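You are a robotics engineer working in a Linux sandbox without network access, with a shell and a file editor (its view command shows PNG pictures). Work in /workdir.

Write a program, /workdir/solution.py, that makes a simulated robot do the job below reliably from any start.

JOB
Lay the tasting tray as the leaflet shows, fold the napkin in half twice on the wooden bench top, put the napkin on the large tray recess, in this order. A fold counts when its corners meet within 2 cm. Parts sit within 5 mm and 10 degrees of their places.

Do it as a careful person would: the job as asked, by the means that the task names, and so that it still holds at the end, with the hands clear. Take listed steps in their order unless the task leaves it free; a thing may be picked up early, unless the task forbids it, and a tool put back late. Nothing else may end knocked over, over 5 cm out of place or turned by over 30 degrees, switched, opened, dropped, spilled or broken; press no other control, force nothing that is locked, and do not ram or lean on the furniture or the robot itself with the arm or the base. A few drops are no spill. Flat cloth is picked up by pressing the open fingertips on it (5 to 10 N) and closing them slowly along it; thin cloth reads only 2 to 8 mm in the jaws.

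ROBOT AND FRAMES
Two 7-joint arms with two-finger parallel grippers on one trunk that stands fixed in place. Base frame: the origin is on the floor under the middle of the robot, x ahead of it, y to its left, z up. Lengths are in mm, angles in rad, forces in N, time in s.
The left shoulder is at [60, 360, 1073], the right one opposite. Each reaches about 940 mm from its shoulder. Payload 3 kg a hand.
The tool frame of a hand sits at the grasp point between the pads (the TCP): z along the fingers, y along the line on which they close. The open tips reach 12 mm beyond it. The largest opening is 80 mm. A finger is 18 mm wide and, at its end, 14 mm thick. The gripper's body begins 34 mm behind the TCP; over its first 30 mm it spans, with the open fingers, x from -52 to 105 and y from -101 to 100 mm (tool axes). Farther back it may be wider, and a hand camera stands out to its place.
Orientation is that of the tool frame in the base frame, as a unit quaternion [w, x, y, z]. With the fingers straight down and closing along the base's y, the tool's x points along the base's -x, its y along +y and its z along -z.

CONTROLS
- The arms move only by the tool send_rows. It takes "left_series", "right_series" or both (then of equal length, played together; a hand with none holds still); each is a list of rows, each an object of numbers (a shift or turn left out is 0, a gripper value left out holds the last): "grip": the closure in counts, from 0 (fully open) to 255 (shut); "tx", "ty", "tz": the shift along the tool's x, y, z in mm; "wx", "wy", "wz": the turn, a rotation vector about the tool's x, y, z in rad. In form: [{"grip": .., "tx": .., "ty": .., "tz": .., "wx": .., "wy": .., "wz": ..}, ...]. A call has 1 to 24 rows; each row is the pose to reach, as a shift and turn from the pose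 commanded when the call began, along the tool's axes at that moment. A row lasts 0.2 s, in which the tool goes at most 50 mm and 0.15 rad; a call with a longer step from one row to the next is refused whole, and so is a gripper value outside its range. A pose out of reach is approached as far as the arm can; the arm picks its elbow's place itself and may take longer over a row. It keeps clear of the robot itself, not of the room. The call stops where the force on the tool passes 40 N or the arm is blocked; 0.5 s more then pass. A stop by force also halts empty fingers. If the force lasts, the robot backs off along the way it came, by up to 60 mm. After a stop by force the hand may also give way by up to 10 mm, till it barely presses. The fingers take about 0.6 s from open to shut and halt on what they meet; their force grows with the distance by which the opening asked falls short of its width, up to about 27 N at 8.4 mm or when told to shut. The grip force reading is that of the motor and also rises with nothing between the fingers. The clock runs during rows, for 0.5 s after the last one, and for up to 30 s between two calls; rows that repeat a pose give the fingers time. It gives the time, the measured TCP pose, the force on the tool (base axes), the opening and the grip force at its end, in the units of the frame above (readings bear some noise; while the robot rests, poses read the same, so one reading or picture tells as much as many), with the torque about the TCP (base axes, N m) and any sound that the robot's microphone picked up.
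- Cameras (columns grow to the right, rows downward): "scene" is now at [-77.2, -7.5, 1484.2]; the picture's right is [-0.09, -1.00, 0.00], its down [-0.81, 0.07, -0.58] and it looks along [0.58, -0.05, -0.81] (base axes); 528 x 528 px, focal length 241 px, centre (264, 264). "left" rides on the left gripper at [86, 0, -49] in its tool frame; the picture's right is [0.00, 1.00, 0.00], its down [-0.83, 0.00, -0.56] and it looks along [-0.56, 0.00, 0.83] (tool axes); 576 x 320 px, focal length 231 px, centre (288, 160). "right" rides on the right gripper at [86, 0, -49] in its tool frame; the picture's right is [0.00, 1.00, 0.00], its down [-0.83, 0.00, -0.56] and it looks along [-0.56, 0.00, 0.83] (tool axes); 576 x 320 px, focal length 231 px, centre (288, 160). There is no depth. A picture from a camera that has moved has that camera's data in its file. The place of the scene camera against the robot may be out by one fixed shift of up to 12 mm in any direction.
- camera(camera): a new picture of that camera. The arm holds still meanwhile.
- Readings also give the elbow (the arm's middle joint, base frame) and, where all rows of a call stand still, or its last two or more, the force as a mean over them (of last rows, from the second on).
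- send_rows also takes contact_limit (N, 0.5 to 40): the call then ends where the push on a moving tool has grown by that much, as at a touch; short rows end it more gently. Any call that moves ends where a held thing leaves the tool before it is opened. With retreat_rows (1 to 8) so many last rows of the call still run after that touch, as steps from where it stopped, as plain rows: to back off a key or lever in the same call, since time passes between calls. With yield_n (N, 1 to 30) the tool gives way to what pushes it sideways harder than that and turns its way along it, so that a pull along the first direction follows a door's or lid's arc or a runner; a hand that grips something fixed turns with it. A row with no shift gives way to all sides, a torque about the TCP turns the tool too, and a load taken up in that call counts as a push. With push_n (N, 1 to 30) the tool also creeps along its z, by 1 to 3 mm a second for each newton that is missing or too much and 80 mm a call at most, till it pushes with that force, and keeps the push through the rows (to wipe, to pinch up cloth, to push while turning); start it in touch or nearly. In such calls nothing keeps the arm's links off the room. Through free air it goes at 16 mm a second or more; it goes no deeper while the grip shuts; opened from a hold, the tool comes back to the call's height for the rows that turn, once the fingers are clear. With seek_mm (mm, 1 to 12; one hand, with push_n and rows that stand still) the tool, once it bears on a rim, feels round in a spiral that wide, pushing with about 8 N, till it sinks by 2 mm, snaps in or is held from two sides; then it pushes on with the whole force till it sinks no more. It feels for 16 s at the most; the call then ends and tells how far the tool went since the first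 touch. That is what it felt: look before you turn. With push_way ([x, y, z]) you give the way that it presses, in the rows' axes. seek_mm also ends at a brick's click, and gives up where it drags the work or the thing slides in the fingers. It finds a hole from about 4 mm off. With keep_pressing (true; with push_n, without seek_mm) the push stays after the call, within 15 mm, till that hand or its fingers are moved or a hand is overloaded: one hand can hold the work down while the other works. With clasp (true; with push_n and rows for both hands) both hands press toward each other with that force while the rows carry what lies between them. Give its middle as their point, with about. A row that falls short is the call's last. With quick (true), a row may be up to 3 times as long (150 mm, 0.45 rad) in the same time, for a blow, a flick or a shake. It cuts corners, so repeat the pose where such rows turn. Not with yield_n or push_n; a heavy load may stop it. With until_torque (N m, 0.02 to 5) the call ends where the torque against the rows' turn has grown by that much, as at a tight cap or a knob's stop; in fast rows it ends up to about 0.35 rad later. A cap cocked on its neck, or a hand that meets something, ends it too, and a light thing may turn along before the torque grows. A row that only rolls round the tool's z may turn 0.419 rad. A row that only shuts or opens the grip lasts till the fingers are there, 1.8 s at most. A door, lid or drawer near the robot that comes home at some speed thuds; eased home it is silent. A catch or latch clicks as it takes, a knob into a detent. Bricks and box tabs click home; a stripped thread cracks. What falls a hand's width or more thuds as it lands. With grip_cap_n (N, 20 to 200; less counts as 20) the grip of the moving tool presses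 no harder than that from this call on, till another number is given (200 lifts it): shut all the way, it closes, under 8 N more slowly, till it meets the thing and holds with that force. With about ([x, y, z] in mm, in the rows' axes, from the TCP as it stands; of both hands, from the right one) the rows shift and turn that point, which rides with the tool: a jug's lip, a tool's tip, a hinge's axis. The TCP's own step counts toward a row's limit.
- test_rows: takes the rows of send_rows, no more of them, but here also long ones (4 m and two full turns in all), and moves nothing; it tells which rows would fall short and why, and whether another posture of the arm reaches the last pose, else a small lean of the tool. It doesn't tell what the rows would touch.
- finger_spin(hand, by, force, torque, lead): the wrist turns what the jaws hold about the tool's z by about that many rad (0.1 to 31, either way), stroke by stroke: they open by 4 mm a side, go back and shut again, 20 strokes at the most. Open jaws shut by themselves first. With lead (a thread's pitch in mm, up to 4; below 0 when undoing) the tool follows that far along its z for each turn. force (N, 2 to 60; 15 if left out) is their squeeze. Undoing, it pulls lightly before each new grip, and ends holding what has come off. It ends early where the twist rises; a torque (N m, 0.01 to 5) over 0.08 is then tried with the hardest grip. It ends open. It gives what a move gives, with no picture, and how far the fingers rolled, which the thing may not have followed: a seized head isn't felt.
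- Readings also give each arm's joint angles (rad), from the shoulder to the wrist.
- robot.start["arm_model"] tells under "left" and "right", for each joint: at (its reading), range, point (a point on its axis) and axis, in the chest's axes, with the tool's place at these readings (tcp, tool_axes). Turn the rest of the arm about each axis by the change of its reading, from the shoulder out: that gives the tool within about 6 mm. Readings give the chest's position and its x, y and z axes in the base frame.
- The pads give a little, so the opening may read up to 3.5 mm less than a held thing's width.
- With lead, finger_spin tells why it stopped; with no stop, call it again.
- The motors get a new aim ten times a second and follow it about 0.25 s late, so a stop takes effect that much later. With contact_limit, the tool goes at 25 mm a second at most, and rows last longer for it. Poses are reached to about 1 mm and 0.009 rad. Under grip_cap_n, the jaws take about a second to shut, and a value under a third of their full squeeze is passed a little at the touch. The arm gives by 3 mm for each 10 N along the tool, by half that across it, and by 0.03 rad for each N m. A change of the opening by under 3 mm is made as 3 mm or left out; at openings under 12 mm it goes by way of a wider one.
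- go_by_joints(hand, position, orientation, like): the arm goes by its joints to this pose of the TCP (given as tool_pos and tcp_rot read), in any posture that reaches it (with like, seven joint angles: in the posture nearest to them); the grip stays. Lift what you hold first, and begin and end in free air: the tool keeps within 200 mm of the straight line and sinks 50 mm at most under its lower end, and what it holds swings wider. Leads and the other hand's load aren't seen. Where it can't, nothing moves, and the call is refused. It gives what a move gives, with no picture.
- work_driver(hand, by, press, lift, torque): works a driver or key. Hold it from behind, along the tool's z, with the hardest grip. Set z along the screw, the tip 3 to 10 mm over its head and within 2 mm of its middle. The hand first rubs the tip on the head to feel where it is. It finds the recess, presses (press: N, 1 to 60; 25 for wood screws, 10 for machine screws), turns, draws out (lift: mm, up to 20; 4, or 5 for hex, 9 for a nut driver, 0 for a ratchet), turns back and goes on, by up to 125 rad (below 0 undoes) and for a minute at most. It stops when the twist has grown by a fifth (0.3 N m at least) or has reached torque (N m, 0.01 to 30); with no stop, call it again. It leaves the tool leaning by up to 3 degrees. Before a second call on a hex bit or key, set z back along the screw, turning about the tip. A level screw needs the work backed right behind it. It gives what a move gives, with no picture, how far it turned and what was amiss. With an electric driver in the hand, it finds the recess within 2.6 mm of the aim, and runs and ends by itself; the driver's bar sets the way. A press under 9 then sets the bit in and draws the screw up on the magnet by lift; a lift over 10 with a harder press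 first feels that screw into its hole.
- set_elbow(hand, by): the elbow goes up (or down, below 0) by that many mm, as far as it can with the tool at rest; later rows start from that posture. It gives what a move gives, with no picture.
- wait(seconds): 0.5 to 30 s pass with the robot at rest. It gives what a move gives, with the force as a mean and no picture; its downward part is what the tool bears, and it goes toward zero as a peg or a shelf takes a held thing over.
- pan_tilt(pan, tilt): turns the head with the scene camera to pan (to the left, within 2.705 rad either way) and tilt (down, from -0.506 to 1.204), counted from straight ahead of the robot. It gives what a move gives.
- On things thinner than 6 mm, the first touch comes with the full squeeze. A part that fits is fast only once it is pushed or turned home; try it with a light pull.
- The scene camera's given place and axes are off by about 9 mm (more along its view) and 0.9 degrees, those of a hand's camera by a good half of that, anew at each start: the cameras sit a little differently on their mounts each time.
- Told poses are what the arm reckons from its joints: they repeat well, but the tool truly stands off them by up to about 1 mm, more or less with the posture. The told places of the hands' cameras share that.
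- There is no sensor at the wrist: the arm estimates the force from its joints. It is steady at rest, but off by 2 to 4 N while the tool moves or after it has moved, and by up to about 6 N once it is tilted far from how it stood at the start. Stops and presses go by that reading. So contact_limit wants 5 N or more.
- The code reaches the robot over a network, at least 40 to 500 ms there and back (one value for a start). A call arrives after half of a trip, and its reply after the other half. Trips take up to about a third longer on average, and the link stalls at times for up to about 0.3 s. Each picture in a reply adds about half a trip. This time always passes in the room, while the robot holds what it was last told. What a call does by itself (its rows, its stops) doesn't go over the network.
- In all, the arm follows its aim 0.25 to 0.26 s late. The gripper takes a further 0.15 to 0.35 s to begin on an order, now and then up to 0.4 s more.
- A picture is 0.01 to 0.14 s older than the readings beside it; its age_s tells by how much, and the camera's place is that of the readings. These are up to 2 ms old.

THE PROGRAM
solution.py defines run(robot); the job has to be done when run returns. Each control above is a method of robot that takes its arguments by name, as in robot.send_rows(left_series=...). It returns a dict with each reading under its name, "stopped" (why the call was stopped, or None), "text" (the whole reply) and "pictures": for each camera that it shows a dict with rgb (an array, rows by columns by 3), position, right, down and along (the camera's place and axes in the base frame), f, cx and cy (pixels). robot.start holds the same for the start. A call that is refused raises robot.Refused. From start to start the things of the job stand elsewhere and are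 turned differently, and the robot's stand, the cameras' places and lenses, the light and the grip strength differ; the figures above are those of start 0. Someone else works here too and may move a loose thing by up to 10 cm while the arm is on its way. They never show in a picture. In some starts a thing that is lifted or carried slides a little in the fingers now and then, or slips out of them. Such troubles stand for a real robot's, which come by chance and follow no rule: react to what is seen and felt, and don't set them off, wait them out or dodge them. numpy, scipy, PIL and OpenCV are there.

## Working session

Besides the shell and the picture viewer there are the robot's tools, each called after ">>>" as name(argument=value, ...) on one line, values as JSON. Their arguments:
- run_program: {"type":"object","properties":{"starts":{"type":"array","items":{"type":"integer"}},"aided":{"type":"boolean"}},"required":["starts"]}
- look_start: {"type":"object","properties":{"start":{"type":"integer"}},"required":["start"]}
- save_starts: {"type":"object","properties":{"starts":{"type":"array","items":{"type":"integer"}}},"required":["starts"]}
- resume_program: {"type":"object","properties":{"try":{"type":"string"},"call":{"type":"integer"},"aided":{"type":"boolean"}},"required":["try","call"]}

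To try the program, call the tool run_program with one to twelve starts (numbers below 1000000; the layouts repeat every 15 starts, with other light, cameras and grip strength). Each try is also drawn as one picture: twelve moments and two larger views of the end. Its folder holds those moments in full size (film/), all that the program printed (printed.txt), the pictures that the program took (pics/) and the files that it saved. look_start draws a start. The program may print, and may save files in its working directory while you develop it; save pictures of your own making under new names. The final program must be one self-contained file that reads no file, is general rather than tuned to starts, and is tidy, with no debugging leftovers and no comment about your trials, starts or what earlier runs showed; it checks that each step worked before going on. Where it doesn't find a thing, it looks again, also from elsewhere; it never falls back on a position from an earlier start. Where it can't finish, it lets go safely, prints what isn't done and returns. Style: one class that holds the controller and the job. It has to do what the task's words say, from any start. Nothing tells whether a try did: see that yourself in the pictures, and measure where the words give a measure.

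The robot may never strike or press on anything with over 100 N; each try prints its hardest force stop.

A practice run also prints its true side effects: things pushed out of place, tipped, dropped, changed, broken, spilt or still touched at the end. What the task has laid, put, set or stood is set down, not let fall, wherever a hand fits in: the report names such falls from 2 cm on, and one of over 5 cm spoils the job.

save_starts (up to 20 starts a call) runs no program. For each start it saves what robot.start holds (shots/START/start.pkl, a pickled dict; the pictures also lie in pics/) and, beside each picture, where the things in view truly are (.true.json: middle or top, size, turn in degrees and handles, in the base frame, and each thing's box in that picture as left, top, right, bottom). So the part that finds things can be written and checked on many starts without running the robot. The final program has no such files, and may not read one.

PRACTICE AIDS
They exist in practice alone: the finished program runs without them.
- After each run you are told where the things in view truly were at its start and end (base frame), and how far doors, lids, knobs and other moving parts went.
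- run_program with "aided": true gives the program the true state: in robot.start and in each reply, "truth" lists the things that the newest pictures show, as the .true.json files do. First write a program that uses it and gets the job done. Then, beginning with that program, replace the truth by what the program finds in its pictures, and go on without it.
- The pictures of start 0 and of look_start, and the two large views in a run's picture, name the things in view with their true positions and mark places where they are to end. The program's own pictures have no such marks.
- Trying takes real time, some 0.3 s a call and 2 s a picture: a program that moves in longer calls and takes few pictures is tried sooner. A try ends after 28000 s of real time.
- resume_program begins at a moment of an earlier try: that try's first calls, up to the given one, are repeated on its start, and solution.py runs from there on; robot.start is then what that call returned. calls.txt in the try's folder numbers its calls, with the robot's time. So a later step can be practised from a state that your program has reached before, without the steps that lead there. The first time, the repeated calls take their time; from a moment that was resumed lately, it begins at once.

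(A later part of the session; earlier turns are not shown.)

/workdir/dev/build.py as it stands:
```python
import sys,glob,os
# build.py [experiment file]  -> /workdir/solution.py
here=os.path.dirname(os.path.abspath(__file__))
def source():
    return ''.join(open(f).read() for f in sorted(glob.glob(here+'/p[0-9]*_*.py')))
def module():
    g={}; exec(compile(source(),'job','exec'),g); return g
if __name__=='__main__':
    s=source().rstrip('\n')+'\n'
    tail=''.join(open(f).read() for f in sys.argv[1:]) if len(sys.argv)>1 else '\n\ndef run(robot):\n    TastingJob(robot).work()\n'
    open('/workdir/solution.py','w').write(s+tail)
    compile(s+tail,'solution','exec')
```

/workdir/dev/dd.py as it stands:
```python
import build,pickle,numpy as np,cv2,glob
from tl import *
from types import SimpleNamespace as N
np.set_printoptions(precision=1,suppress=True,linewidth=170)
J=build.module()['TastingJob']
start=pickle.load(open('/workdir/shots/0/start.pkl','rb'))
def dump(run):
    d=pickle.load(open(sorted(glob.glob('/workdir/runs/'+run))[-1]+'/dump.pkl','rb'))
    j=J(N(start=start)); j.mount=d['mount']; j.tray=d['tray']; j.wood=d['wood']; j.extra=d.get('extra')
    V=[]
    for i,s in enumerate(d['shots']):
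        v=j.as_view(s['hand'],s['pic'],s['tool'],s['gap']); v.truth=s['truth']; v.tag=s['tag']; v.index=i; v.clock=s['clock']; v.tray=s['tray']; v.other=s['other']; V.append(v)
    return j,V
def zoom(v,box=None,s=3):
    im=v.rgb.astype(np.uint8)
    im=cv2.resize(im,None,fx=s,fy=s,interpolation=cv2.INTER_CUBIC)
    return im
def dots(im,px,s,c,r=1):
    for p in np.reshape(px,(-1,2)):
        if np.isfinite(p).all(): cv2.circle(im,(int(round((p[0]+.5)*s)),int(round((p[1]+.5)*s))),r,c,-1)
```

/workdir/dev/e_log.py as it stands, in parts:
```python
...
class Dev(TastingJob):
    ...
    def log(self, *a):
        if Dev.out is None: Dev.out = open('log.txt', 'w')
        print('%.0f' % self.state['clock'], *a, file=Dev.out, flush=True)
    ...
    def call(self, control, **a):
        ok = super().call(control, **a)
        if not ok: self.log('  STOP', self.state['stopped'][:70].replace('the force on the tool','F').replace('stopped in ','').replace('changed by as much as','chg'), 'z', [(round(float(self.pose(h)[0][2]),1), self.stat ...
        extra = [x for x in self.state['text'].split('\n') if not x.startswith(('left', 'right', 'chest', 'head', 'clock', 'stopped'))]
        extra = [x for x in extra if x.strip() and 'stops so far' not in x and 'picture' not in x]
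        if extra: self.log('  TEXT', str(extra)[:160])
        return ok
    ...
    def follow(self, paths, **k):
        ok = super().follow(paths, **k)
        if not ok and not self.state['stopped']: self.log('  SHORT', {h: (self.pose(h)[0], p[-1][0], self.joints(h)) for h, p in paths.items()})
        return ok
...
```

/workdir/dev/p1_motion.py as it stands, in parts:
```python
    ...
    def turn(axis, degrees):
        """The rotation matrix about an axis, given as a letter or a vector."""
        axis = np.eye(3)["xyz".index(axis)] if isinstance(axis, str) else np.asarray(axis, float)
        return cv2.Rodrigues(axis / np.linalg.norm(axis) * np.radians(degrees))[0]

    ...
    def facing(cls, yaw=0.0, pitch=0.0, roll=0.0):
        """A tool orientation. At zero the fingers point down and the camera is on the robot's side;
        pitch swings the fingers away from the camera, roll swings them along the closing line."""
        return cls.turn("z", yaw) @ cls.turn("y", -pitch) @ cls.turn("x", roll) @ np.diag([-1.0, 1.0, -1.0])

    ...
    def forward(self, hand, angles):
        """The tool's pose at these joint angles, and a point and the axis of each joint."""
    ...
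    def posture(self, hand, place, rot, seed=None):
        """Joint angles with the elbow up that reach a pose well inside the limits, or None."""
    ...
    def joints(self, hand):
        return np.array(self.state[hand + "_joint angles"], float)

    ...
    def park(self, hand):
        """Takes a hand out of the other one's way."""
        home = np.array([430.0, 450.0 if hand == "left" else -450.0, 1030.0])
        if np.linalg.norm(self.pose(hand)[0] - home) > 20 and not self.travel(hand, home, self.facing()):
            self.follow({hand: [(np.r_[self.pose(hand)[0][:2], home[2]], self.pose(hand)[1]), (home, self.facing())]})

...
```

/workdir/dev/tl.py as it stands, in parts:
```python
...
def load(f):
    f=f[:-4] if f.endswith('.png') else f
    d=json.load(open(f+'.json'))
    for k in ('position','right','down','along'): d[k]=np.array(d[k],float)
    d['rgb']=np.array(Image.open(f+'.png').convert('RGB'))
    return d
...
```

View /tmp/a.png

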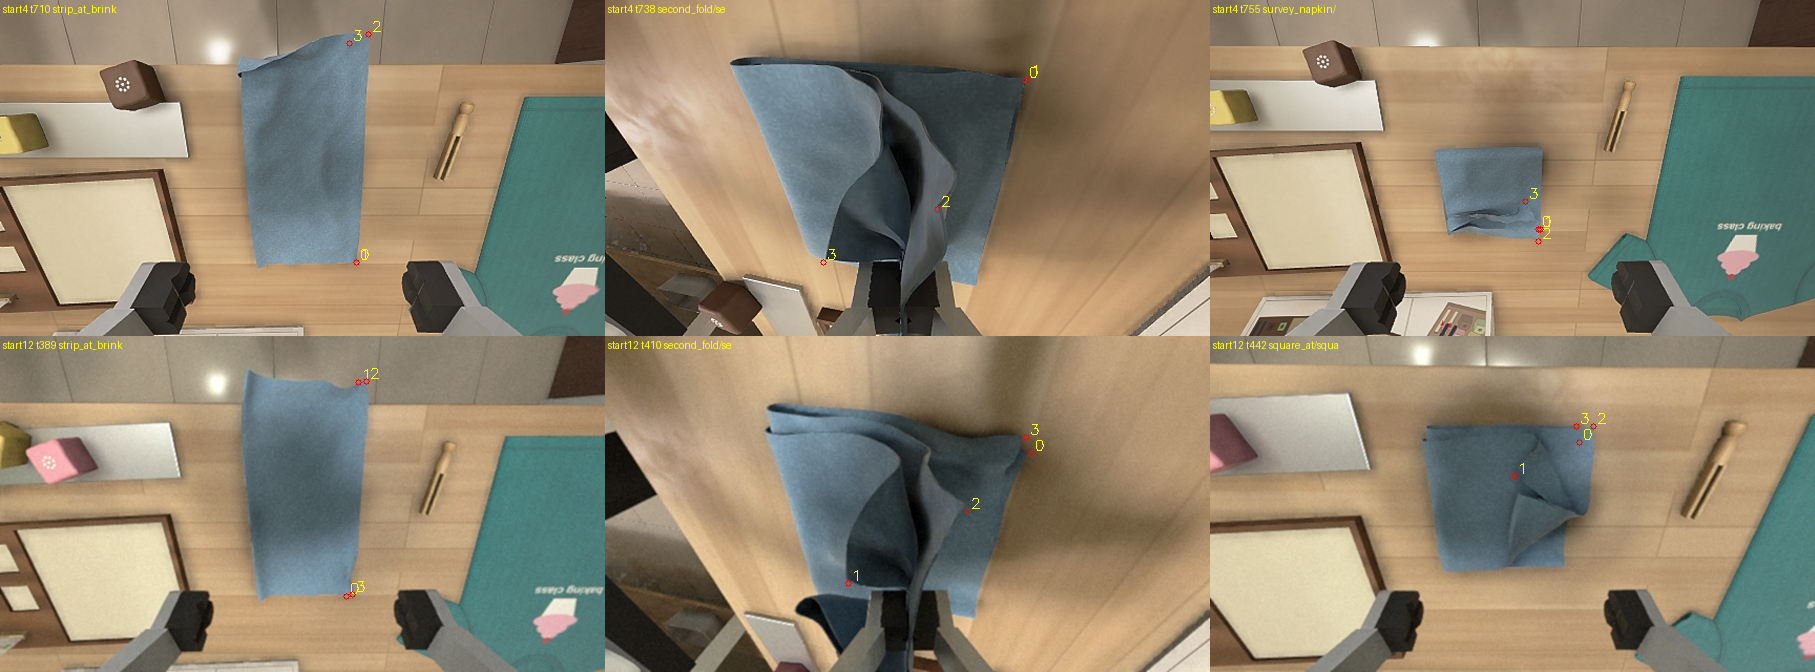

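```bash
cd /workdir/dev; cat > /tmp/ik.py <<'E'
import sys; sys.path.insert(0,'/workdir/dev')
from dd import *
j=J(N(start=start))
print(np.array(j.model['left']['range']).T)
def pose(hand,x,y,h,roll,pitch):
    s=1 if hand=='left' else -1
    R=j.facing(-90*s,0,roll*s)@j.turn('y',-pitch)
    return np.array([x,y,740+h])-12*R[:,2],R
for TL in (-75,0,52,110):
    print('TL',TL)
    for hand,y in (('left',TL+165+62),('right',TL+165-62)):
      for pitch in (10,22):
        out=[]
        for x,h,roll in ((470,100,45),(490,40,60),(500,-5,75),(544,-5,75),(544,-5,85),(500,20,60),(470,40,50),(490,100,30),(575,140,0),(660,110,0),(700,12,0),(750,12,0),(800,12,0),(800,12,15)):
            q=j.posture(hand,*pose(hand,x,y,h,roll,pitch))
            out.append('----' if q is None else '%.1f/%.1f'%(q[3],q[5]))
        print(' ',hand[0],pitch,' '.join(out))
E
python3 /tmp/ik.py; python3 - <<'E'
import json,glob
for s in range(15):
    f=glob.glob('/workdir/shots/%d/pics/*scene*.true.json'%s)
    if not f: continue
    T=json.load(open(f[0])); T=T if isinstance(T,list) else T.get('things',T)
    if s==0: print([t['name'] for t in T], [t for t in T if 'plate' in t['name']])
    g=lambda k:[t for t in T if k in t['name']]
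    print(s,[(t['name'][:5],[round(x) for x in t['centre'][:2]],round(t['yaw'])) for k in ('plate','peg','tray') for t in g(k)])
E
```

```text
[[-2.9 -1.7 -2.9  0.1 -2.9 -0.6 -3.6]
 [ 2.9  1.7  2.9  3.   2.9  3.1  2.1]]
TL -75
  l 10 ---- ---- ---- ---- ---- ---- ---- 2.8/-0.4 2.2/0.6 1.9/0.6 1.7/0.6 1.5/0.7 1.1/0.9 1.4/0.4
  l 22 2.7/0.6 ---- ---- ---- ---- ---- ---- 2.4/0.2 2.3/0.6 2.0/0.6 1.7/0.5 1.5/0.7 1.2/0.8 1.5/0.4
  r 10 2.3/0.5 2.3/0.8 2.2/1.2 2.1/1.1 2.1/1.2 2.2/0.8 2.2/0.6 2.2/0.1 1.9/0.6 1.6/0.7 1.3/0.7 1.0/0.9 ---- 0.9/0.6
  r 22 ---- ---- ---- ---- ---- ---- ---- 2.5/-0.4 2.0/0.5 1.7/0.6 1.4/0.6 1.1/0.7 ---- 1.1/0.5
TL 0
  l 10 2.7/0.5 ---- ---- ---- ---- ---- ---- 2.5/0.1 2.3/0.6 2.0/0.6 1.8/0.6 1.5/0.7 1.2/0.8 1.5/0.4
  l 22 2.8/0.8 ---- ---- ---- ---- ---- ---- 2.6/0.3 2.3/0.6 2.0/0.7 1.8/0.6 1.5/0.7 1.2/0.8 1.5/0.4
  r 10 2.1/0.5 2.1/0.8 2.0/1.1 1.9/1.0 1.9/1.2 2.0/0.7 2.1/0.6 2.1/0.1 1.7/0.7 1.4/0.8 1.0/0.8 ---- ---- ----
  r 22 ---- ---- ---- ---- ---- ---- ---- 2.3/-0.3 1.8/0.5 1.5/0.7 1.2/0.7 0.7/0.9 ---- ----
TL 52
  l 10 2.8/0.6 ---- ---- ---- ---- ---- ---- 2.6/0.2 2.3/0.6 2.0/0.7 1.8/0.6 1.6/0.7 1.3/0.8 1.6/0.4
  l 22 2.8/0.9 ---- ---- ---- ---- ---- ---- 2.6/0.3 2.3/0.7 2.0/0.7 1.8/0.6 1.6/0.7 1.3/0.9 1.5/0.4
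  r 10 2.0/0.4 1.9/0.7 1.8/1.0 1.7/0.9 1.7/1.1 1.9/0.7 1.9/0.5 2.0/0.2 1.6/0.8 1.1/0.9 ---- ---- ---- ----
  r 22 2.2/-0.5 1.9/0.6 1.9/1.0 ---- 1.8/1.0 ---- ---- 2.1/-0.2 1.7/0.6 1.3/0.7 0.9/0.8 ---- ---- ----
TL 110
  l 10 2.8/0.8 ---- ---- ---- ---- ---- ---- 2.9/-0.5 2.3/0.6 2.0/0.7 1.8/0.6 1.6/0.7 1.3/0.8 1.6/0.4
  l 22 2.8/1.0 ---- ---- ---- ---- ---- 2.8/1.3 2.6/0.4 2.3/0.7 2.0/0.7 1.8/0.6 1.6/0.8 1.2/0.9 1.5/0.5
  r 10 1.8/0.4 1.7/0.6 1.7/0.2 1.5/0.8 1.5/1.0 1.7/0.6 1.8/0.5 1.8/0.3 1.3/0.9 0.6/1.1 ---- ---- ---- ----
  r 22 1.9/-0.4 1.8/-0.5 1.7/0.9 ---- 1.6/1.0 1.7/-0.5 1.9/-0.4 1.9/-0.1 1.5/0.6 1.0/0.8 ---- ---- ---- ----
['tasting tray', 'flavour card', 'iced petit four', 'iced petit four', 'iced petit four', 'iced petit four', 'cake fork', 'cake fork', 'napkin', 'wooden bench top', 'large tray recess', 'clothes peg', 'sample plate'] [{'name': 'sample plate', 'centre': [635.0, -83.0, 743.0], 'size': [310.0, 70.0, 6.0], 'yaw': -90.0, 'tilt': 0, 'foot_top_z': [740.0, 746.0], 'box': [225, 220, 300, 238]}]Traceback (most recent call last):
  File "<stdin>", line 8, in <module>
KeyError: 'centre'
```

```bash
cd /workdir/dev; cat > /tmp/ik.py <<'E'
import sys; sys.path.insert(0,'/workdir/dev')
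from dd import *
j=J(N(start=start))
def pose(hand,x,y,h,roll,pitch):
    s=1 if hand=='left' else -1
    R=j.facing(-90*s,0,roll*s)@j.turn('y',-pitch)
    return np.array([x,y,740+h])-12*R[:,2],R
def ik(hand,place,rot,q):
    low,high=np.array(j.model[hand]['range']).T; mid=(low+high)/2
    for step in range(40):
        here,frame,P,A=j.forward(hand,q)
        e=np.r_[(place-here)/300,cv2.Rodrigues(rot@frame.T)[0].ravel()]
        Jm=np.r_[np.cross(A,here-P).T/300,A.T]; inv=Jm.T@np.linalg.inv(Jm@Jm.T+1e-3*np.eye(6))
        g=np.maximum(0,low+0.5-q)-np.maximum(0,q-high+0.5)
        d=inv@e+(0.3*(np.eye(7)-inv@Jm)@g if step<25 else 0)
        q=np.clip(q+d*min(1,0.2/(np.abs(d).max()+1e-9)),low+0.02,high-0.02)
    return q,np.linalg.norm(e)
for TL in (-75,0,52):
    for hand,y in (('left',TL+165+62),('right',TL+165-62)):
      for pitch in (12,):
        q=j.posture(hand,*pose(hand,575,y,140,0,pitch)); last=np.array([575,140,0]); out=[]
        for st in ((520,100,30),(500,40,55),(500,-5,75),(544,-5,75),(544,-5,85)):
            for t in np.linspace(0,1,8)[1:]:
                x,h,r=last+t*(np.array(st)-last); q,e=ik(hand,*pose(hand,x,y,h,r,pitch),q)
            last=np.array(st); out.append((q.copy(),e))
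        print(TL,hand[0],pitch,' '.join('%.2f'%e for q,e in out),out[2][0],out[3][0],j.forward(hand,out[3][0])[2][3].round())
E
python3 /tmp/ik.py; python3 - <<'E'
import json,glob
for s in range(15):
    f=glob.glob('/workdir/shots/%d/pics/*scene*.true.json'%s)
    if not f: continue
    T=json.load(open(f[0])); T=T if isinstance(T,list) else T.get('things',T)
    g=lambda k:[t for t in T if k in t['name'] and 'centre' in t]
    P=g('plate')[0]; Tr=g('tasting')[0]; G=g('peg')
    TL=Tr['centre'][1]+212
    print(s,'TL %.0f trayx %.0f plate end TL+%.0f x %.0f'%(TL,Tr['centre'][0],P['centre'][1]+P['size'][0]/2-TL,P['centre'][0]),[('peg TL+%.0f'%(t['centre'][1]-TL),t['centre'][0],t['yaw']) for t in G])
E
```

```text
-75 l 12 0.00 0.75 0.35 0.39 0.45 [ 2.1  1.7 -0.7  2.5  0.6 -0.6  0.1] [ 1.9  1.7 -0.8  2.4  0.5 -0.6  0.1] [ 23.  51. 975.]
-75 r 12 0.00 0.04 0.01 0.03 0.20 [ 2.   1.7 -0.8  2.1  0.9 -0.6 -0.5] [ 1.9  1.7 -0.9  2.1  0.9 -0.6 -0.5] [ 21. -50. 977.]
0 l 12 0.00 1.07 0.50 0.56 0.60 [ 2.1  1.7 -0.7  2.6  0.6 -0.6  0.3] [ 1.8  1.7 -0.8  2.5  0.5 -0.6  0.2] [ 36.  51. 972.]
0 r 12 0.00 0.00 0.00 0.00 0.20 [ 2.   1.7 -0.8  1.8  1.4 -0.5 -1.1] [ 1.8  1.7 -0.8  1.7  1.3 -0.5 -1.1] [ 41. -49. 976.]
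52 l 12 0.00 0.24 0.83 0.74 1.00 [ 1.4  1.  -0.7  2.8  2.8  1.3 -3.6] [ 1.4  1.1 -0.8  2.6  2.8  1.2 -3.6] [ 172.   71. 1176.]
52 r 12 0.00 0.00 0.31 0.00 0.00 [ 2.2  1.7 -1.2  2.   0.1 -0.1  0.4] [ 1.7  1.2 -0.8  1.7 -1.9  0.5  1.6] [  93.  -39. 1122.]
0 TL 15 trayx 801 plate end TL+57 x 635 [('peg TL+380', 642.0, -10.0)]
1 TL 51 trayx 841 plate end TL+14 x 654 [('peg TL+344', 642.0, -10.0)]
2 TL 15 trayx 805 plate end TL+35 x 626 [('peg TL+380', 642.0, -10.0)]
3 TL -3 trayx 815 plate end TL+56 x 634 [('peg TL+398', 642.0, -10.0)]
4 TL -22 trayx 800 plate end TL+32 x 627 [('peg TL+367', 642.0, -10.0)]Traceback (most recent call last):
  File "<stdin>", line 7, in <module>
IndexError: list index out of range
```

```bash
cd /workdir/dev; cat > /tmp/ik2.py <<'E'
exec(open('/tmp/ik.py').read().split('for TL in')[0])
def margin(hand,q):
    low,high=np.array(j.model[hand]['range']).T; return np.minimum(q-low,high-q).min()
for TL in (-75,0,52):
    for hand,y in (('left',TL+165+62),('right',TL+165-62)):
      for pitch,roll in ((30,60),(30,75),(40,60),(40,75)):
        q=j.posture(hand,*pose(hand,575,y,140,0,pitch)); last=np.array([575,140,0]); out=[]
        for st in ((520,90,30),(505,40,55),(510,-5,roll),(544,-5,roll)):
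            for t in np.linspace(0,1,8)[1:]:
                x,h,r=last+t*(np.array(st)-last); q,e=ik(hand,*pose(hand,x,y,h,r,pitch),q)
            last=np.array(st); out.append((q.copy(),e))
        print(TL,hand[0],pitch,roll,' '.join('%.2f/%.2f'%(e,margin(hand,q)) for q,e in out),out[3][0],j.forward(hand,out[3][0])[2][3].round())
E
python3 /tmp/ik2.py; python3 -c "
import pickle,numpy as np
s=pickle.load(open('/workdir/shots/0/start.pkl','rb'))
np.set_printoptions(precision=2,suppress=True)
for h in ('left','right'):
    m=s['arm_model'][h]; print(np.array(m['range']).T); print(np.array(m['point']).round()); print(np.array(m['axis']))
"
```

```text
-75 l 30 60 0.00/0.22 0.14/0.02 0.32/0.02 0.25/0.02 [ 1.4  1.  -0.8  2.5  2.8  1.1 -3.6] [ 165.   80. 1205.]
-75 l 30 75 0.00/0.22 0.14/0.02 0.69/0.02 0.62/0.02 [ 1.4  1.  -0.7  2.5  2.8  1.3 -3.6] [ 155.   68. 1184.]
-75 l 40 60 0.00/0.23 0.01/0.02 0.18/0.02 0.12/0.02 [ 1.3  1.  -0.8  2.5  2.8  1.4 -3.6] [ 190.   86. 1193.]
-75 l 40 75 0.00/0.23 0.01/0.02 0.55/0.02 0.48/0.02 [ 1.3  1.1 -0.7  2.5  2.8  1.5 -3.6] [ 189.   77. 1173.]
-75 r 30 60 0.00/0.04 0.72/0.02 0.64/0.02 0.65/0.02 [ 1.8  1.7 -1.   2.2  0.1 -0.6  0.1] [  73.  -42. 1001.]
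-75 r 30 75 0.00/0.04 0.72/0.02 0.39/0.02 0.42/0.02 [ 1.9  1.7 -1.   2.1  0.5 -0.6 -0. ] [ 38. -47. 983.]
-75 r 40 60 0.00/0.37 0.23/0.02 0.35/0.02 0.29/0.02 [ 1.5  1.  -0.7  2.2  2.8  1.  -3.6] [ 135.  -65. 1192.]
-75 r 40 75 0.00/0.37 0.23/0.02 0.67/0.02 0.60/0.02 [ 1.7  1.1 -0.8  2.2  2.8  1.1 -3.6] [  93.  -45. 1152.]
0 l 30 60 0.00/0.20 0.03/0.02 0.22/0.02 0.16/0.02 [ 1.3  1.  -0.8  2.5  2.8  1.3 -3.6] [ 200.   91. 1194.]
0 l 30 75 0.00/0.20 0.03/0.02 0.61/0.02 0.54/0.02 [ 1.3  1.  -0.7  2.6  2.8  1.5 -3.6] [ 207.   89. 1180.]
0 l 40 60 0.00/0.24 0.00/0.07 0.09/0.02 0.04/0.02 [ 1.2  1.1 -0.9  2.5  2.8  1.6 -3.6] [ 219.   90. 1166.]
0 l 40 75 0.00/0.24 0.00/0.07 0.47/0.02 0.41/0.02 [ 1.2  1.1 -0.8  2.5  2.8  1.7 -3.6] [ 229.   91. 1150.]
0 r 30 60 0.00/0.13 0.41/0.02 0.38/0.02 0.39/0.02 [ 1.7  1.6 -1.   2.   0.1 -0.6 -0.1] [  85.  -38. 1025.]
0 r 30 75 0.00/0.13 0.41/0.02 0.24/0.02 0.26/0.02 [ 1.8  1.7 -1.   1.9  0.6 -0.6 -0.2] [ 49. -46. 985.]
0 r 40 60 0.00/0.02 0.74/0.02 0.91/0.02 0.79/0.02 [ 1.3  1.2 -0.5  2.1  0.1 -0.6 -0.7] [ 200.  -67. 1113.]
0 r 40 75 0.00/0.02 0.74/0.02 0.47/0.02 0.49/0.02 [ 1.8  1.7 -1.   1.9  0.5 -0.6 -0.1] [ 67. -45. 987.]
52 l 30 60 0.00/0.21 0.00/0.02 0.16/0.02 0.10/0.02 [ 1.2  1.1 -0.9  2.6  2.8  1.5 -3.6] [ 225.   97. 1175.]
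52 l 30 75 0.00/0.21 0.00/0.02 0.54/0.02 0.48/0.02 [ 1.1  1.1 -0.8  2.6  2.8  1.6 -3.6] [ 240.  103. 1164.]
52 l 40 60 0.00/0.26 0.00/0.13 0.03/0.02 0.00/0.02 [ 1.2  1.2 -0.9  2.5  2.8  1.7 -3.6] [ 240.   95. 1135.]
52 l 40 75 0.00/0.26 0.00/0.13 0.41/0.02 0.36/0.02 [ 1.1  1.2 -0.8  2.5  2.8  1.9 -3.6] [ 257.  105. 1126.]
52 r 30 60 0.00/0.21 0.23/0.02 0.21/0.02 0.22/0.02 [ 1.7  1.5 -0.9  1.9  0.2 -0.6 -0.2] [  94.  -38. 1033.]
52 r 30 75 0.00/0.21 0.23/0.02 0.14/0.02 0.16/0.02 [ 1.8  1.7 -1.   1.8  0.7 -0.6 -0.4] [ 62. -46. 984.]
52 r 40 60 0.00/0.06 0.58/0.02 0.53/0.02 0.52/0.02 [ 1.6  1.6 -1.   1.9  0.1 -0.6 -0.1] [ 111.  -42. 1016.]
52 r 40 75 0.00/0.06 0.58/0.02 0.35/0.02 0.37/0.02 [ 1.7  1.7 -1.   1.8  0.5 -0.6 -0.2] [ 81. -46. 987.]
[[-2.86 -1.73 -2.86  0.1  -2.86 -0.58 -3.65]
 [ 2.86  1.73  2.86  3.04  2.86  3.12  2.08]]
[[ 60. 360.   0.]
 [ 60. 360.   0.]
 [ 77. 356. 316.]
 [155. 331. 311.]
 [492. 222. 141.]
 [492. 222. 141.]
 [575. 194.  34.]]
[[ 0.    0.   -1.  ]
 [ 0.23  0.97  0.  ]
 [-0.05  0.01 -1.  ]
 [ 0.31  0.95 -0.  ]
 [-0.75  0.25  0.61]
 [ 0.31  0.95  0.  ]
 [-0.    0.    1.  ]]
[[-2.86 -1.73 -2.86  0.1  -2.86 -0.58 -3.65]
 [ 2.86  1.73  2.86  3.04  2.86  3.12  2.08]]
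[[  60. -360.    0.]
 [  60. -360.    0.]
 [ -62. -371.  291.]
 [  13. -358.  323.]
 [ 355. -307.  137.]
 [ 355. -307.  137.]
 [ 442. -294.   30.]]
[[ 0.    0.    1.  ]
 [-0.09  1.    0.  ]
 [-0.39 -0.04  0.92]
 [-0.16  0.99 -0.03]
 [ 0.75  0.11 -0.65]
 [-0.14  0.99 -0.  ]
 [-0.   -0.   -1.  ]]
```

```bash
cd /workdir/dev; cat > /tmp/ik3.py <<'E'
exec(open('/tmp/ik.py').read().split('for TL in')[0])
def margin(hand,q):
    low,high=np.array(j.model[hand]['range']).T; return np.minimum(q-low,high-q).min()
def mn(hand,place,rot,q,n=8):
    low,high=np.array(j.model[hand]['range']).T
    for step in range(n):
        here,frame,P,A=j.forward(hand,q)
        e=np.r_[(place-here)/300,cv2.Rodrigues(rot@frame.T)[0].ravel()]
        Jm=np.r_[np.cross(A,here-P).T/300,A.T]; d=Jm.T@np.linalg.inv(Jm@Jm.T+1e-3*np.eye(6))@e
        q=np.clip(q+d*min(1,0.3/(np.abs(d).max()+1e-9)),low,high)
    return q,np.linalg.norm(e)
rng=np.random.default_rng(0)
for TL in (-75,52):
    for hand,y in (('left',TL+165+62),('right',TL+165-62)):
      for pitch,roll in ((15,75),(30,75)):
        low,high=np.array(j.model[hand]['range']).T; res=[]
        for k in range(60):
            q,e=mn(hand,*pose(hand,544,y,-5,roll,pitch),rng.uniform(low+.3,high-.3),40)
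            if e>0.003 or q[1]<0: continue
            q0=q.copy(); m=margin(hand,q); last=np.array([544,-5,roll,pitch]); worst=0
            for st in ((470,15,roll,pitch),(470,70,45,15),(570,140,10,15),(660,90,0,15),(700,12,0,15)):
                for t in np.linspace(0,1,7)[1:]:
                    x,h,r,p=last+t*(np.array(st)-last); q,e=mn(hand,*pose(hand,x,y,h,r,p),q,5); m=min(m,margin(hand,q)); worst=max(worst,e)
                last=np.array(st)
            res.append((m-10*max(worst-.01,0),m,worst,q0,q))
        res.sort(key=lambda r:-r[0])
        for r in res[:2]: print(TL,hand[0],pitch,roll,len(res),'m %.2f e %.2f'%r[1:3],r[3],j.forward(hand,r[3])[2][3].round(),r[4],j.forward(hand,r[4])[2][3].round())
E
python3 /tmp/ik3.py
```

```text
-75 l 15 75 10 m 0.00 e 0.83 [ 1.3  0.9 -0.6  2.4 -2.7  1.2  2.1] [ 192.  101. 1221.] [ 0.4  1.4 -0.7  0.5 -2.2 -0.6  1.6] [ 376.  282. 1055.]
-75 l 15 75 10 m 0.00 e 0.83 [ 1.3  0.9 -0.6  2.4 -2.7  1.2  2.1] [ 192.  100. 1221.] [ 0.4  1.4 -0.7  0.5 -2.2 -0.6  1.6] [ 376.  282. 1055.]
-75 l 30 75 7 m 0.00 e 0.83 [-0.7  1.1  0.7  2.4  2.6  1.1  1. ] [ 327.  524. 1166.] [-0.1  1.5  1.2  0.6  2.1 -0.6  1.9] [ 381.  305. 1050.]
-75 l 30 75 7 m 0.00 e 0.83 [-0.7  1.1  0.7  2.4  2.6  1.1  1.1] [ 330.  512. 1175.] [-0.1  1.5  1.2  0.6  2.1 -0.6  1.9] [ 381.  305. 1050.]
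-75 r 15 75 7 m 0.26 e 0.00 [ 0.7  0.8  0.2  2.1 -2.6  1.2  1.4] [ 279. -177. 1231.] [ 0.   1.1  0.6  1.4 -0.5  0.7 -0.9] [ 372. -300. 1148.]
-75 r 15 75 7 m 0.12 e 0.00 [ 0.3  0.9  0.5  2.2 -2.7  1.3  1.2] [ 330. -240. 1213.] [-0.1  1.2  0.8  1.4 -0.7  0.8 -0.8] [ 380. -323. 1128.]
-75 r 30 75 9 m 0.00 e 0.90 [ 1.4  1.  -0.6  2.1 -2.8  1.   2.1] [ 158.  -75. 1199.] [ 0.8  1.5 -1.1  0.6 -1.6 -0.6  1.6] [ 342. -197. 1045.]
-75 r 30 75 9 m 0.00 e 1.24 [ 1.9  1.4 -1.   2.1 -2.6  0.8 -3.6] [  17.  -36. 1065.] [ 0.4  1.4 -0.1  0.4 -2.5 -0.6 -3.6] [ 356. -229. 1034.]
52 l 15 75 6 m 0.00 e 0.83 [-1.3  1.3  0.8  2.5  2.5  1.   0.7] [ 215.  646. 1105.] [-0.1  1.4  0.6  0.5  2.8 -0.6  1.7] [ 386.  354. 1049.]
52 l 15 75 6 m 0.00 e 0.83 [-0.9  1.   0.7  2.5  2.6  1.2  1. ] [ 284.  563. 1196.] [-0.1  1.4  0.6  0.5  2.8 -0.6  1.7] [ 386.  354. 1049.]
52 l 30 75 14 m 0.00 e 0.83 [-1.6  1.7  1.   2.3  2.3  0.3  0.5] [120. 667. 978.] [-0.1  1.4  0.6  0.5  2.8 -0.6  1.7] [ 386.  354. 1049.]
52 l 30 75 14 m 0.00 e 0.83 [-1.5  1.6  1.   2.3  2.2  0.4  0.7] [ 152.  670. 1027.] [-0.1  1.4  0.6  0.5  2.8 -0.6  1.7] [ 386.  354. 1049.]
52 r 15 75 6 m 0.34 e 0.00 [ 1.2  1.  -0.2  1.8 -2.2  0.9  1.4] [ 196.  -84. 1183.] [ 0.4  1.4  0.5  0.8 -0.4  0.9 -0.9] [ 341. -194. 1062.]
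52 r 15 75 6 m 0.33 e 0.00 [ 1.   1.  -0.   1.8 -2.3  1.   1.4] [ 228. -105. 1189.] [ 0.4  1.4  0.6  0.8 -0.4  0.9 -0.9] [ 343. -197. 1059.]
52 r 30 75 3 m 0.13 e 0.00 [ 0.9  0.9  0.   1.8 -2.7  1.   1.6] [ 250. -125. 1197.] [ 0.4  1.4  0.6  0.8 -0.5  0.9 -0.9] [ 343. -197. 1059.]
52 r 30 75 3 m 0.00 e 0.88 [ 1.5  1.1 -0.6  1.8 -2.5  0.8  2. ] [ 132.  -52. 1156.] [ 1.   1.5 -1.1  0.8 -1.6 -0.6  1.6] [ 298. -138. 1048.]
```

```bash
cd /workdir/dev; cat > /tmp/ik4.py <<'E'
exec(open('/tmp/ik3.py').read().split('rng=')[0])
rng=np.random.default_rng(0)
for TL in (-75,0,52):
    for hand,y in (('left',TL+165+62),('right',TL+165-62)):
      for pitch,roll in ((12,70),):
        low,high=np.array(j.model[hand]['range']).T; res=[]
        for k in range(90):
            q,e=mn(hand,*pose(hand,500,y,-8,roll,pitch),np.r_[rng.uniform([-1.5,.3,-1,2,-2.8,0.3],[1.5,1.5,1,2.8,2.8,1.5]),rng.uniform(-3.3,1.8)],30)
            if e>0.003 or q[1]<0: continue
            q0=q.copy(); m=margin(hand,q); last=np.array([500,-8,roll,pitch]); worst=0; m0=m
            for st in ((546,-8,roll,pitch),(560,40,50,12),(600,90,15,12),(600,90,0,15),(470,80,0,15),(570,140,0,15),(660,90,0,15),(700,12,0,18)):
                for t in np.linspace(0,1,9)[1:]:
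                    x,h,r,p=last+t*(np.array(st)-last); q,e=mn(hand,*pose(hand,x,y,h,r,p),q,5); m=min(m,margin(hand,q)); worst=max(worst,e)
                last=np.array(st)
            res.append((m-10*max(worst-.01,0),m,worst,m0,q0,q))
        res.sort(key=lambda r:-r[0])
        for r in res[:3]: print(TL,hand[0],len(res),'m %.2f e %.2f m0 %.2f'%r[1:4],r[4],j.forward(hand,r[4])[2][3].round(),r[5])
E
python3 /tmp/ik4.py
```

```text
-75 l 27 m 0.00 e 0.86 m0 0.04 [ 0.5  0.6  0.1  2.6 -2.8  1.3  1.6] [ 283.  235. 1276.] [ 0.4  1.4 -0.8  0.6 -2.  -0.6  1.4]
-75 l 27 m 0.00 e 0.86 m0 0.08 [ 0.6  0.6 -0.1  2.5 -2.8  1.3  1.7] [ 268.  211. 1276.] [ 0.4  1.4 -0.8  0.6 -2.  -0.6  1.4]
-75 l 27 m 0.00 e 0.86 m0 0.06 [ 0.6  0.6  0.   2.6 -2.8  1.3  1.7] [ 277.  224. 1276.] [ 0.4  1.4 -0.8  0.6 -2.  -0.6  1.4]
-75 r 25 m 0.38 e 0.00 m0 0.43 [ 0.8  0.8  0.1  2.2 -2.4  1.1  1.5] [ 242. -153. 1248.] [ 0.   1.1  0.6  1.4 -0.5  0.7 -0.9]
-75 r 25 m 0.37 e 0.00 m0 0.43 [ 0.8  0.8  0.1  2.2 -2.4  1.1  1.5] [ 246. -156. 1248.] [-0.   1.1  0.6  1.4 -0.5  0.7 -0.9]
-75 r 25 m 0.35 e 0.00 m0 0.41 [ 0.7  0.8  0.2  2.2 -2.5  1.1  1.4] [ 258. -167. 1247.] [-0.   1.1  0.7  1.4 -0.5  0.7 -0.9]
0 l 29 m 0.00 e 0.83 m0 0.01 [ 1.1  0.8 -0.5  2.6 -2.8  1.3  2.1] [ 219.  135. 1249.] [ 0.1  1.4 -0.2  0.5 -2.6 -0.6  1.5]
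0 l 29 m 0.00 e 0.83 m0 0.00 [ 1.   0.7 -0.4  2.6 -2.9  1.3  2. ] [ 241.  164. 1261.] [ 0.1  1.4 -0.2  0.5 -2.6 -0.6  1.5]
0 l 29 m 0.00 e 0.83 m0 0.02 [ 1.   0.7 -0.5  2.6 -2.8  1.3  2. ] [ 231.  151. 1256.] [ 0.1  1.4 -0.2  0.5 -2.6 -0.6  1.5]
0 r 30 m 0.50 e 0.00 m0 0.53 [ 1.4  0.9 -0.4  2.  -2.2  0.8  1.5] [ 153.  -80. 1212.] [ 0.2  1.2  0.6  1.1 -0.4  0.7 -0.9]
0 r 30 m 0.50 e 0.00 m0 0.54 [ 1.3  0.9 -0.3  2.  -2.2  0.8  1.5] [ 159.  -83. 1214.] [ 0.2  1.2  0.6  1.1 -0.4  0.7 -0.9]
0 r 30 m 0.50 e 0.00 m0 0.55 [ 1.3  0.9 -0.3  2.  -2.2  0.8  1.5] [ 161.  -84. 1215.] [ 0.2  1.2  0.6  1.1 -0.4  0.7 -0.9]
52 l 20 m 0.00 e 0.85 m0 0.20 [-1.2  1.2  0.8  2.6  2.7  1.1  0.8] [ 227.  631. 1147.] [-0.2  1.5  0.7  0.5  2.7 -0.6  1.6]
52 l 20 m 0.00 e 0.85 m0 0.11 [-0.9  0.9  0.7  2.6  2.8  1.2  1. ] [ 280.  556. 1214.] [-0.2  1.5  0.7  0.5  2.7 -0.6  1.6]
52 l 20 m 0.00 e 0.85 m0 0.21 [-1.2  1.2  0.8  2.6  2.7  1.1  0.7] [ 222.  635. 1141.] [-0.2  1.5  0.7  0.5  2.7 -0.6  1.6]
52 r 28 m 0.36 e 0.00 m0 0.62 [ 1.4  1.  -0.5  1.8 -2.   0.7  1.5] [ 136.  -63. 1186.] [ 0.4  1.4  0.6  0.8 -0.4  0.9 -0.9]
52 r 28 m 0.36 e 0.00 m0 0.64 [ 1.4  1.  -0.4  1.8 -2.   0.7  1.4] [ 145.  -67. 1190.] [ 0.4  1.4  0.6  0.8 -0.4  0.9 -0.9]
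52 r 28 m 0.35 e 0.00 m0 0.69 [ 1.3  0.9 -0.3  1.8 -2.1  0.8  1.4] [ 172.  -80. 1199.] [ 0.3  1.4  0.6  0.8 -0.4  0.9 -0.9]
```

```bash
cd /workdir/dev; cat > e_k2.py <<'E'

def run(robot):
    j = Dev(robot)
    j.bench = 740.0
    j.tray = np.array([800., -200, 740, 0])
    seeds = {'left': [0.8, 0.7, -0.2, 2.5, -2.5, 1.1, 1.6], 'right': [1.0, 0.9, -0.1, 2.0, -2.2, 0.9, 1.5]}
    TL = {-294: 0}.get(0, None)
    T = [t for t in robot.start['truth'] if 'tasting' in t['name']][0]; TL = T['centre'][1] + 212
    j.log('TL', TL)
    def pose(hand, along, h, roll, pitch, wide=0, gap=None):
        s = j.WRIST_SENSE[hand]
        R = j.facing(-90 * s, 0, roll * s) @ j.turn('y', -pitch)
        return (np.array([550 + along, TL + 168 + s * (62 + wide), 740 + h]) - 12 * R[:, 2], R) + (() if gap is None else (gap,))
    try:
      for P in ((12, 12), (0, 24), (-12, 35)):
        P = dict(zip(j.HANDS, P)); j.log('variant', P)
        for h in j.HANDS: j.park(h)
        ok = True
        for h in j.HANDS:
            place, rot = pose(h, -70, 110, 68, P[h], 15)
            q = j.posture(h, place, rot, seeds[h]); j.log(h, q)
            if q is None: ok = False; break
            x, y, z, w = Rotation.from_matrix(rot).as_quat().tolist()
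            try: j.call('go_by_joints', hand=h, position=place.tolist(), orientation=[w, x, y, z], like=q.tolist())
            except robot.Refused as e: j.log('refused', str(e)[:200]); ok = False; break
        if not ok: continue
        for st in ((-55, -8, 72, 0), (-12, -8, 72, 0), (10, 40, 50, 0), (45, 90, 15, 0), (45, 90, 0, 1), (-80, 80, 0, 1), (28, 134, 0, 1), (136, 68, 0, 1), (160, 40, 0, 1)):
            t = j.state['clock']
            ok = j.follow({h: [pose(h, *st[:3], (12, 18)[h == 'right'] if st[3] else P[h])] for h in j.HANDS}, step=12)
            j.log(st, ok, '%.1fs' % (j.state['clock'] - t), j.joints('left'), j.joints('right'))
            if not ok: break
        j.follow({h: [(j.pose(h)[0] + [0, 60 * j.WRIST_SENSE[h], 130], j.pose(h)[1])] for h in j.HANDS})
    except Exception:
        j.log(traceback.format_exc())
E
python3 build.py e_log.py e_k2.py
```

```text
(no output)
```

>>> run_program(starts=[5,0,7], aided=true)

```text
start 5: the program crashed; ended at 0 s after 0 calls; force stops 0; side effects: none; picture: runs/040_start5/film.png
truly, at the start (base frame, mm): tasting tray middle [815.0, -287.0, 747.0], turned -87.0 degrees; flavour card middle [618.0, 69.0, 773.0], turned -102.0 degrees; iced petit four middle [654.0, -252.0, 763.0], turned 78.0 degrees; iced petit four middle [626.0, -328.0, 764.0], turned -173.0 degrees; iced petit four middle [673.0, 92.0, 757.0], turned 168.0 degrees; iced petit four middle [585.0, -136.0, 762.0], turned -9.0 degrees; cake fork middle [563.0, -325.0, 746.0], turned 177.0 degrees; cake fork middle [659.0, -440.0, 746.0], turned 4.0 degrees; napkin middle [812.0, 108.0, 758.0], its own corners [[796.0, 202.0, 742.0], [768.0, 112.0, 741.0], [843.0, -27.0, 741.0], [853.0, 147.0,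 745.0]], 27% lying open; wooden bench top top [874.0, 270.0, 740.0], turned -90.0 degrees; large tray recess top [811.0, -185.0, 749.0], turned -87.0 degrees; clothes peg middle [642.0, 295.0, 748.0], turned -10.0 degrees
truly, at the end (base frame, mm): tasting tray middle [815.0, -287.0, 747.0], turned -87.0 degrees; flavour card middle [618.0, 69.0, 773.0], turned -102.0 degrees; iced petit four middle [654.0, -252.0, 763.0], turned 78.0 degrees; iced petit four middle [626.0, -328.0, 764.0], turned -173.0 degrees; iced petit four middle [673.0, 92.0, 757.0], turned 168.0 degrees; iced petit four middle [585.0, -136.0, 762.0], turned -9.0 degrees; cake fork middle [563.0, -325.0, 746.0], turned 177.0 degrees; cake fork middle [659.0, -440.0, 746.0], turned 4.0 degrees; napkin middle [812.0, 108.0, 758.0], its own corners [[796.0, 202.0, 742.0], [768.0, 112.0, 741.0], [843.0, -27.0, 741.0], [853.0, 147.0, 745.0]], 27% lying open; wooden bench top top [874.0, 270.0, 740.0], turned -90.0 degrees; large tray recess top [811.0, -185.0, 749.0], turned -87.0 degrees; clothes peg middle [642.0, 295.0, 748.0], turned -10.0 degrees
Traceback (most recent call last):
  File "solution.py", line 2068, in run
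    j.bench = 740.0
    ^^^^^^^
AttributeError: property 'bench' of 'Dev' object has no setter

start 0: the program crashed; ended at 0 s after 0 calls; force stops 0; side effects: none; picture: runs/040_start0/film.png
truly, at the start (base frame, mm): tasting tray middle [801.0, -197.0, 747.0], turned -90.0 degrees; flavour card middle [612.0, 190.0, 773.0], turned -82.0 degrees; iced petit four middle [612.0, -121.0, 763.0], turned -117.0 degrees; iced petit four middle [702.0, 166.0, 758.0], turned -60.0 degrees; iced petit four middle [611.0, -215.0, 763.0], turned 45.0 degrees; iced petit four middle [672.0, 90.0, 761.0], turned -90.0 degrees; cake fork middle [572.0, -366.0, 746.0], turned 0.0 degrees; cake fork middle [639.0, -364.0, 746.0], turned 15.0 degrees; napkin middle [824.0, 244.0, 758.0], its own corners [[816.0, 341.0, 741.0], [766.0, 268.0, 741.0], [832.0, 112.0, 741.0], [938.0, 290.0, 741.0]], 35% lying open; wooden bench top top [874.0, 370.0, 740.0], turned -90.0 degrees; large tray recess top [802.0, -95.0, 749.0], turned -90.0 degrees; clothes peg middle [642.0, 395.0, 748.0], turned -10.0 degrees; sample plate middle [635.0, -83.0, 743.0], turned -90.0 degrees
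truly, at the end (base frame, mm): tasting tray middle [801.0, -197.0, 747.0], turned -90.0 degrees; flavour card middle [612.0, 190.0, 773.0], turned -82.0 degrees; iced petit four middle [612.0, -121.0, 763.0], turned -117.0 degrees; iced petit four middle [702.0, 166.0, 758.0], turned -60.0 degrees; iced petit four middle [611.0, -215.0, 763.0], turned 45.0 degrees; iced petit four middle [672.0, 90.0, 761.0], turned -90.0 degrees; cake fork middle [572.0, -366.0, 746.0], turned 0.0 degrees; cake fork middle [639.0, -364.0, 746.0], turned 15.0 degrees; napkin middle [824.0, 244.0, 758.0], its own corners [[816.0, 341.0, 741.0], [766.0, 268.0, 741.0], [832.0, 112.0, 741.0], [938.0, 290.0, 741.0]], 35% lying open; wooden bench top top [874.0, 370.0, 740.0], turned -90.0 degrees; large tray recess top [802.0, -95.0, 749.0], turned -90.0 degrees; clothes peg middle [642.0, 395.0, 748.0], turned -10.0 degrees; sample plate middle [635.0, -83.0, 743.0], turned -90.0 degrees
Traceback (most recent call last):
  File "solution.py", line 2068, in run
    j.bench = 740.0
    ^^^^^^^
AttributeError: property 'bench' of 'Dev' object has no setter

start 7: the program crashed; ended at 0 s after 0 calls; force stops 0; side effects: none; picture: runs/040_start7/film.png
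truly, at the start (base frame, mm): tasting tray middle [794.0, -167.0, 747.0], turned -90.0 degrees; flavour card middle [689.0, 221.0, 773.0], turned -78.0 degrees; iced petit four middle [616.0, -33.0, 763.0], turned -145.0 degrees; iced petit four middle [582.0, 67.0, 762.0], turned -64.0 degrees; iced petit four middle [627.0, -160.0, 763.0], turned -86.0 degrees; iced petit four middle [726.0, 131.0, 757.0], turned -85.0 degrees; cake fork middle [601.0, -288.0, 746.0], turned 2.0 degrees; cake fork middle [645.0, -303.0, 746.0], turned -1.0 degrees; napkin middle [820.0, 261.0, 756.0], its own corners [[786.0, 373.0, 741.0], [776.0, 286.0, 741.0], [840.0, 144.0, 741.0], [935.0, 329.0, 741.0]], 37% lying open; wooden bench top top [874.0, 420.0, 740.0], turned -90.0 degrees; large tray recess top [794.0, -65.0, 749.0], turned -90.0 degrees; sample plate middle [626.0, -45.0, 743.0], turned -89.0 degrees; clothes peg middle [642.0, 445.0, 748.0], turned -10.0 degrees
truly, at the end (base frame, mm): tasting tray middle [794.0, -167.0, 747.0], turned -90.0 degrees; flavour card middle [689.0, 221.0, 773.0], turned -78.0 degrees; iced petit four middle [616.0, -33.0, 763.0], turned -145.0 degrees; iced petit four middle [582.0, 67.0, 762.0], turned -64.0 degrees; iced petit four middle [627.0, -160.0, 763.0], turned -86.0 degrees; iced petit four middle [726.0, 131.0, 757.0], turned -85.0 degrees; cake fork middle [601.0, -288.0, 746.0], turned 2.0 degrees; cake fork middle [645.0, -303.0, 746.0], turned -1.0 degrees; napkin middle [820.0, 261.0, 756.0], its own corners [[786.0, 373.0, 741.0], [776.0, 286.0, 741.0], [840.0, 144.0, 741.0], [935.0, 329.0, 741.0]], 37% lying open; wooden bench top top [874.0, 420.0, 740.0], turned -90.0 degrees; large tray recess top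 [794.0, -65.0, 749.0], turned -90.0 degrees; sample plate middle [626.0, -45.0, 743.0], turned -89.0 degrees; clothes peg middle [642.0, 445.0, 748.0], turned -10.0 degrees
Traceback (most recent call last):
  File "solution.py", line 2068, in run
    j.bench = 740.0
    ^^^^^^^
AttributeError: property 'bench' of 'Dev' object has no setter
```

```bash
cd /workdir/dev; grep -n "def bench" -A3 p*.py | head; sed -i '/j.bench = 740.0/d; s/j.tray = np.array(\[800., -200, 740, 0\])/j.tray = np.array([800., -200, 754, 0]); [j.set_gap(h, 10) for h in j.HANDS]/; s/(136, 68, 0, 1), (160, 40, 0, 1)/(136, 100, 0, 1), (160, 85, 0, 1)/; s/(10, 40, 50, 0)/(5, 45, 50, 0)/' e_k2.py; python3 build.py e_log.py e_k2.py
```

```text
p3_tray.py:22:    def bench(self):
p3_tray.py-23-        return self.tray[2] - self.TRAY_BASE
p3_tray.py-24-
p3_tray.py-25-    def search_tray(self, view, height):
--
p4_parts.py:8:    def bench_samples(self, view):
p4_parts.py-9-        """Colours of the bench around the tray, most of which are bare wood."""
p4_parts.py-10-        points = self.grid((-230, -220), (170, 580), 6, -self.TRAY_BASE).reshape(-1, 3)
p4_parts.py-11-        pixels = self.project(view, self.from_tray(points[(np.abs(points[:, :2]) > self.TRAY_HALF + 8).any(1)]))
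--
```

>>> run_program(starts=[5,7], aided=true)

```text
start 5: the program ran to its end; ended at 39 s after 16 calls; force stops 0; side effects: none; picture: runs/041_start5/film.png
truly, at the start (base frame, mm): tasting tray middle [815.0, -287.0, 747.0], turned -87.0 degrees; flavour card middle [618.0, 69.0, 773.0], turned -102.0 degrees; iced petit four middle [654.0, -252.0, 763.0], turned 78.0 degrees; iced petit four middle [626.0, -328.0, 764.0], turned -173.0 degrees; iced petit four middle [673.0, 92.0, 757.0], turned 168.0 degrees; iced petit four middle [585.0, -136.0, 762.0], turned -9.0 degrees; cake fork middle [563.0, -325.0, 746.0], turned 177.0 degrees; cake fork middle [659.0, -440.0, 746.0], turned 4.0 degrees; napkin middle [812.0, 108.0, 758.0], its own corners [[796.0, 202.0, 742.0], [768.0, 112.0, 741.0], [843.0, -27.0, 741.0], [853.0, 147.0, 745.0]], 27% lying open; wooden bench top top [874.0, 270.0, 740.0], turned -90.0 degrees; large tray recess top [811.0, -185.0, 749.0], turned -87.0 degrees; clothes peg middle [642.0, 295.0, 748.0], turned -10.0 degrees
truly, at the end (base frame, mm): tasting tray middle [815.0, -287.0, 747.0], turned -87.0 degrees; flavour card middle [618.0, 69.0, 773.0], turned -102.0 degrees; iced petit four middle [654.0, -252.0, 763.0], turned 78.0 degrees; iced petit four middle [626.0, -328.0, 764.0], turned -173.0 degrees; iced petit four middle [673.0, 92.0, 757.0], turned 168.0 degrees; iced petit four middle [585.0, -136.0, 762.0], turned -9.0 degrees; cake fork middle [563.0, -325.0, 746.0], turned 177.0 degrees; cake fork middle [659.0, -440.0, 746.0], turned 4.0 degrees; napkin middle [812.0, 108.0, 758.0], its own corners [[796.0, 202.0, 742.0], [768.0, 112.0, 741.0], [843.0, -27.0, 741.0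], [853.0, 147.0, 745.0]], 27% lying open; wooden bench top top [874.0, 270.0, 740.0], turned -90.0 degrees; large tray recess top [811.0, -185.0, 749.0], turned -87.0 degrees; clothes peg middle [642.0, 295.0, 748.0], turned -10.0 degrees; sample plate middle [627.0, -195.0, 743.0], turned -90.0 degrees

start 7: the program ran to its end; ended at 11 s after 5 calls; force stops 0; side effects: none; picture: runs/041_start7/film.png
truly, at the start (base frame, mm): tasting tray middle [794.0, -167.0, 747.0], turned -90.0 degrees; flavour card middle [689.0, 221.0, 773.0], turned -78.0 degrees; iced petit four middle [616.0, -33.0, 763.0], turned -145.0 degrees; iced petit four middle [582.0, 67.0, 762.0], turned -64.0 degrees; iced petit four middle [627.0, -160.0, 763.0], turned -86.0 degrees; iced petit four middle [726.0, 131.0, 757.0], turned -85.0 degrees; cake fork middle [601.0, -288.0, 746.0], turned 2.0 degrees; cake fork middle [645.0, -303.0, 746.0], turned -1.0 degrees; napkin middle [820.0, 261.0, 756.0], its own corners [[786.0, 373.0, 741.0], [776.0, 286.0, 741.0], [840.0, 144.0, 741.0], [935.0, 329.0, 741.0]], 37% lying open; wooden bench top top [874.0, 420.0, 740.0], turned -90.0 degrees; large tray recess top [794.0, -65.0, 749.0], turned -90.0 degrees; sample plate middle [626.0, -45.0, 743.0], turned -89.0 degrees; clothes peg middle [642.0, 445.0, 748.0], turned -10.0 degrees
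truly, at the end (base frame, mm): tasting tray middle [794.0, -167.0, 747.0], turned -90.0 degrees; flavour card middle [689.0, 221.0, 773.0], turned -78.0 degrees; iced petit four middle [616.0, -33.0, 763.0], turned -145.0 degrees; iced petit four middle [582.0, 67.0, 762.0], turned -64.0 degrees; iced petit four middle [627.0, -160.0, 763.0], turned -86.0 degrees; iced petit four middle [726.0, 131.0, 757.0], turned -85.0 degrees; cake fork middle [601.0, -288.0, 746.0], turned 2.0 degrees; cake fork middle [645.0, -303.0, 746.0], turned -1.0 degrees; napkin middle [820.0, 261.0, 756.0], its own corners [[786.0, 373.0, 741.0], [776.0, 286.0, 741.0], [840.0, 144.0, 741.0], [935.0, 329.0, 741.0]], 37% lying open; wooden bench top top [874.0, 420.0, 740.0], turned -90.0 degrees; large tray recess top [794.0, -65.0, 749.0], turned -90.0 degrees; clothes peg middle [642.0, 445.0, 748.0], turned -10.0 degrees; sample plate middle [626.0, -45.0, 743.0], turned -89.0 degrees
```

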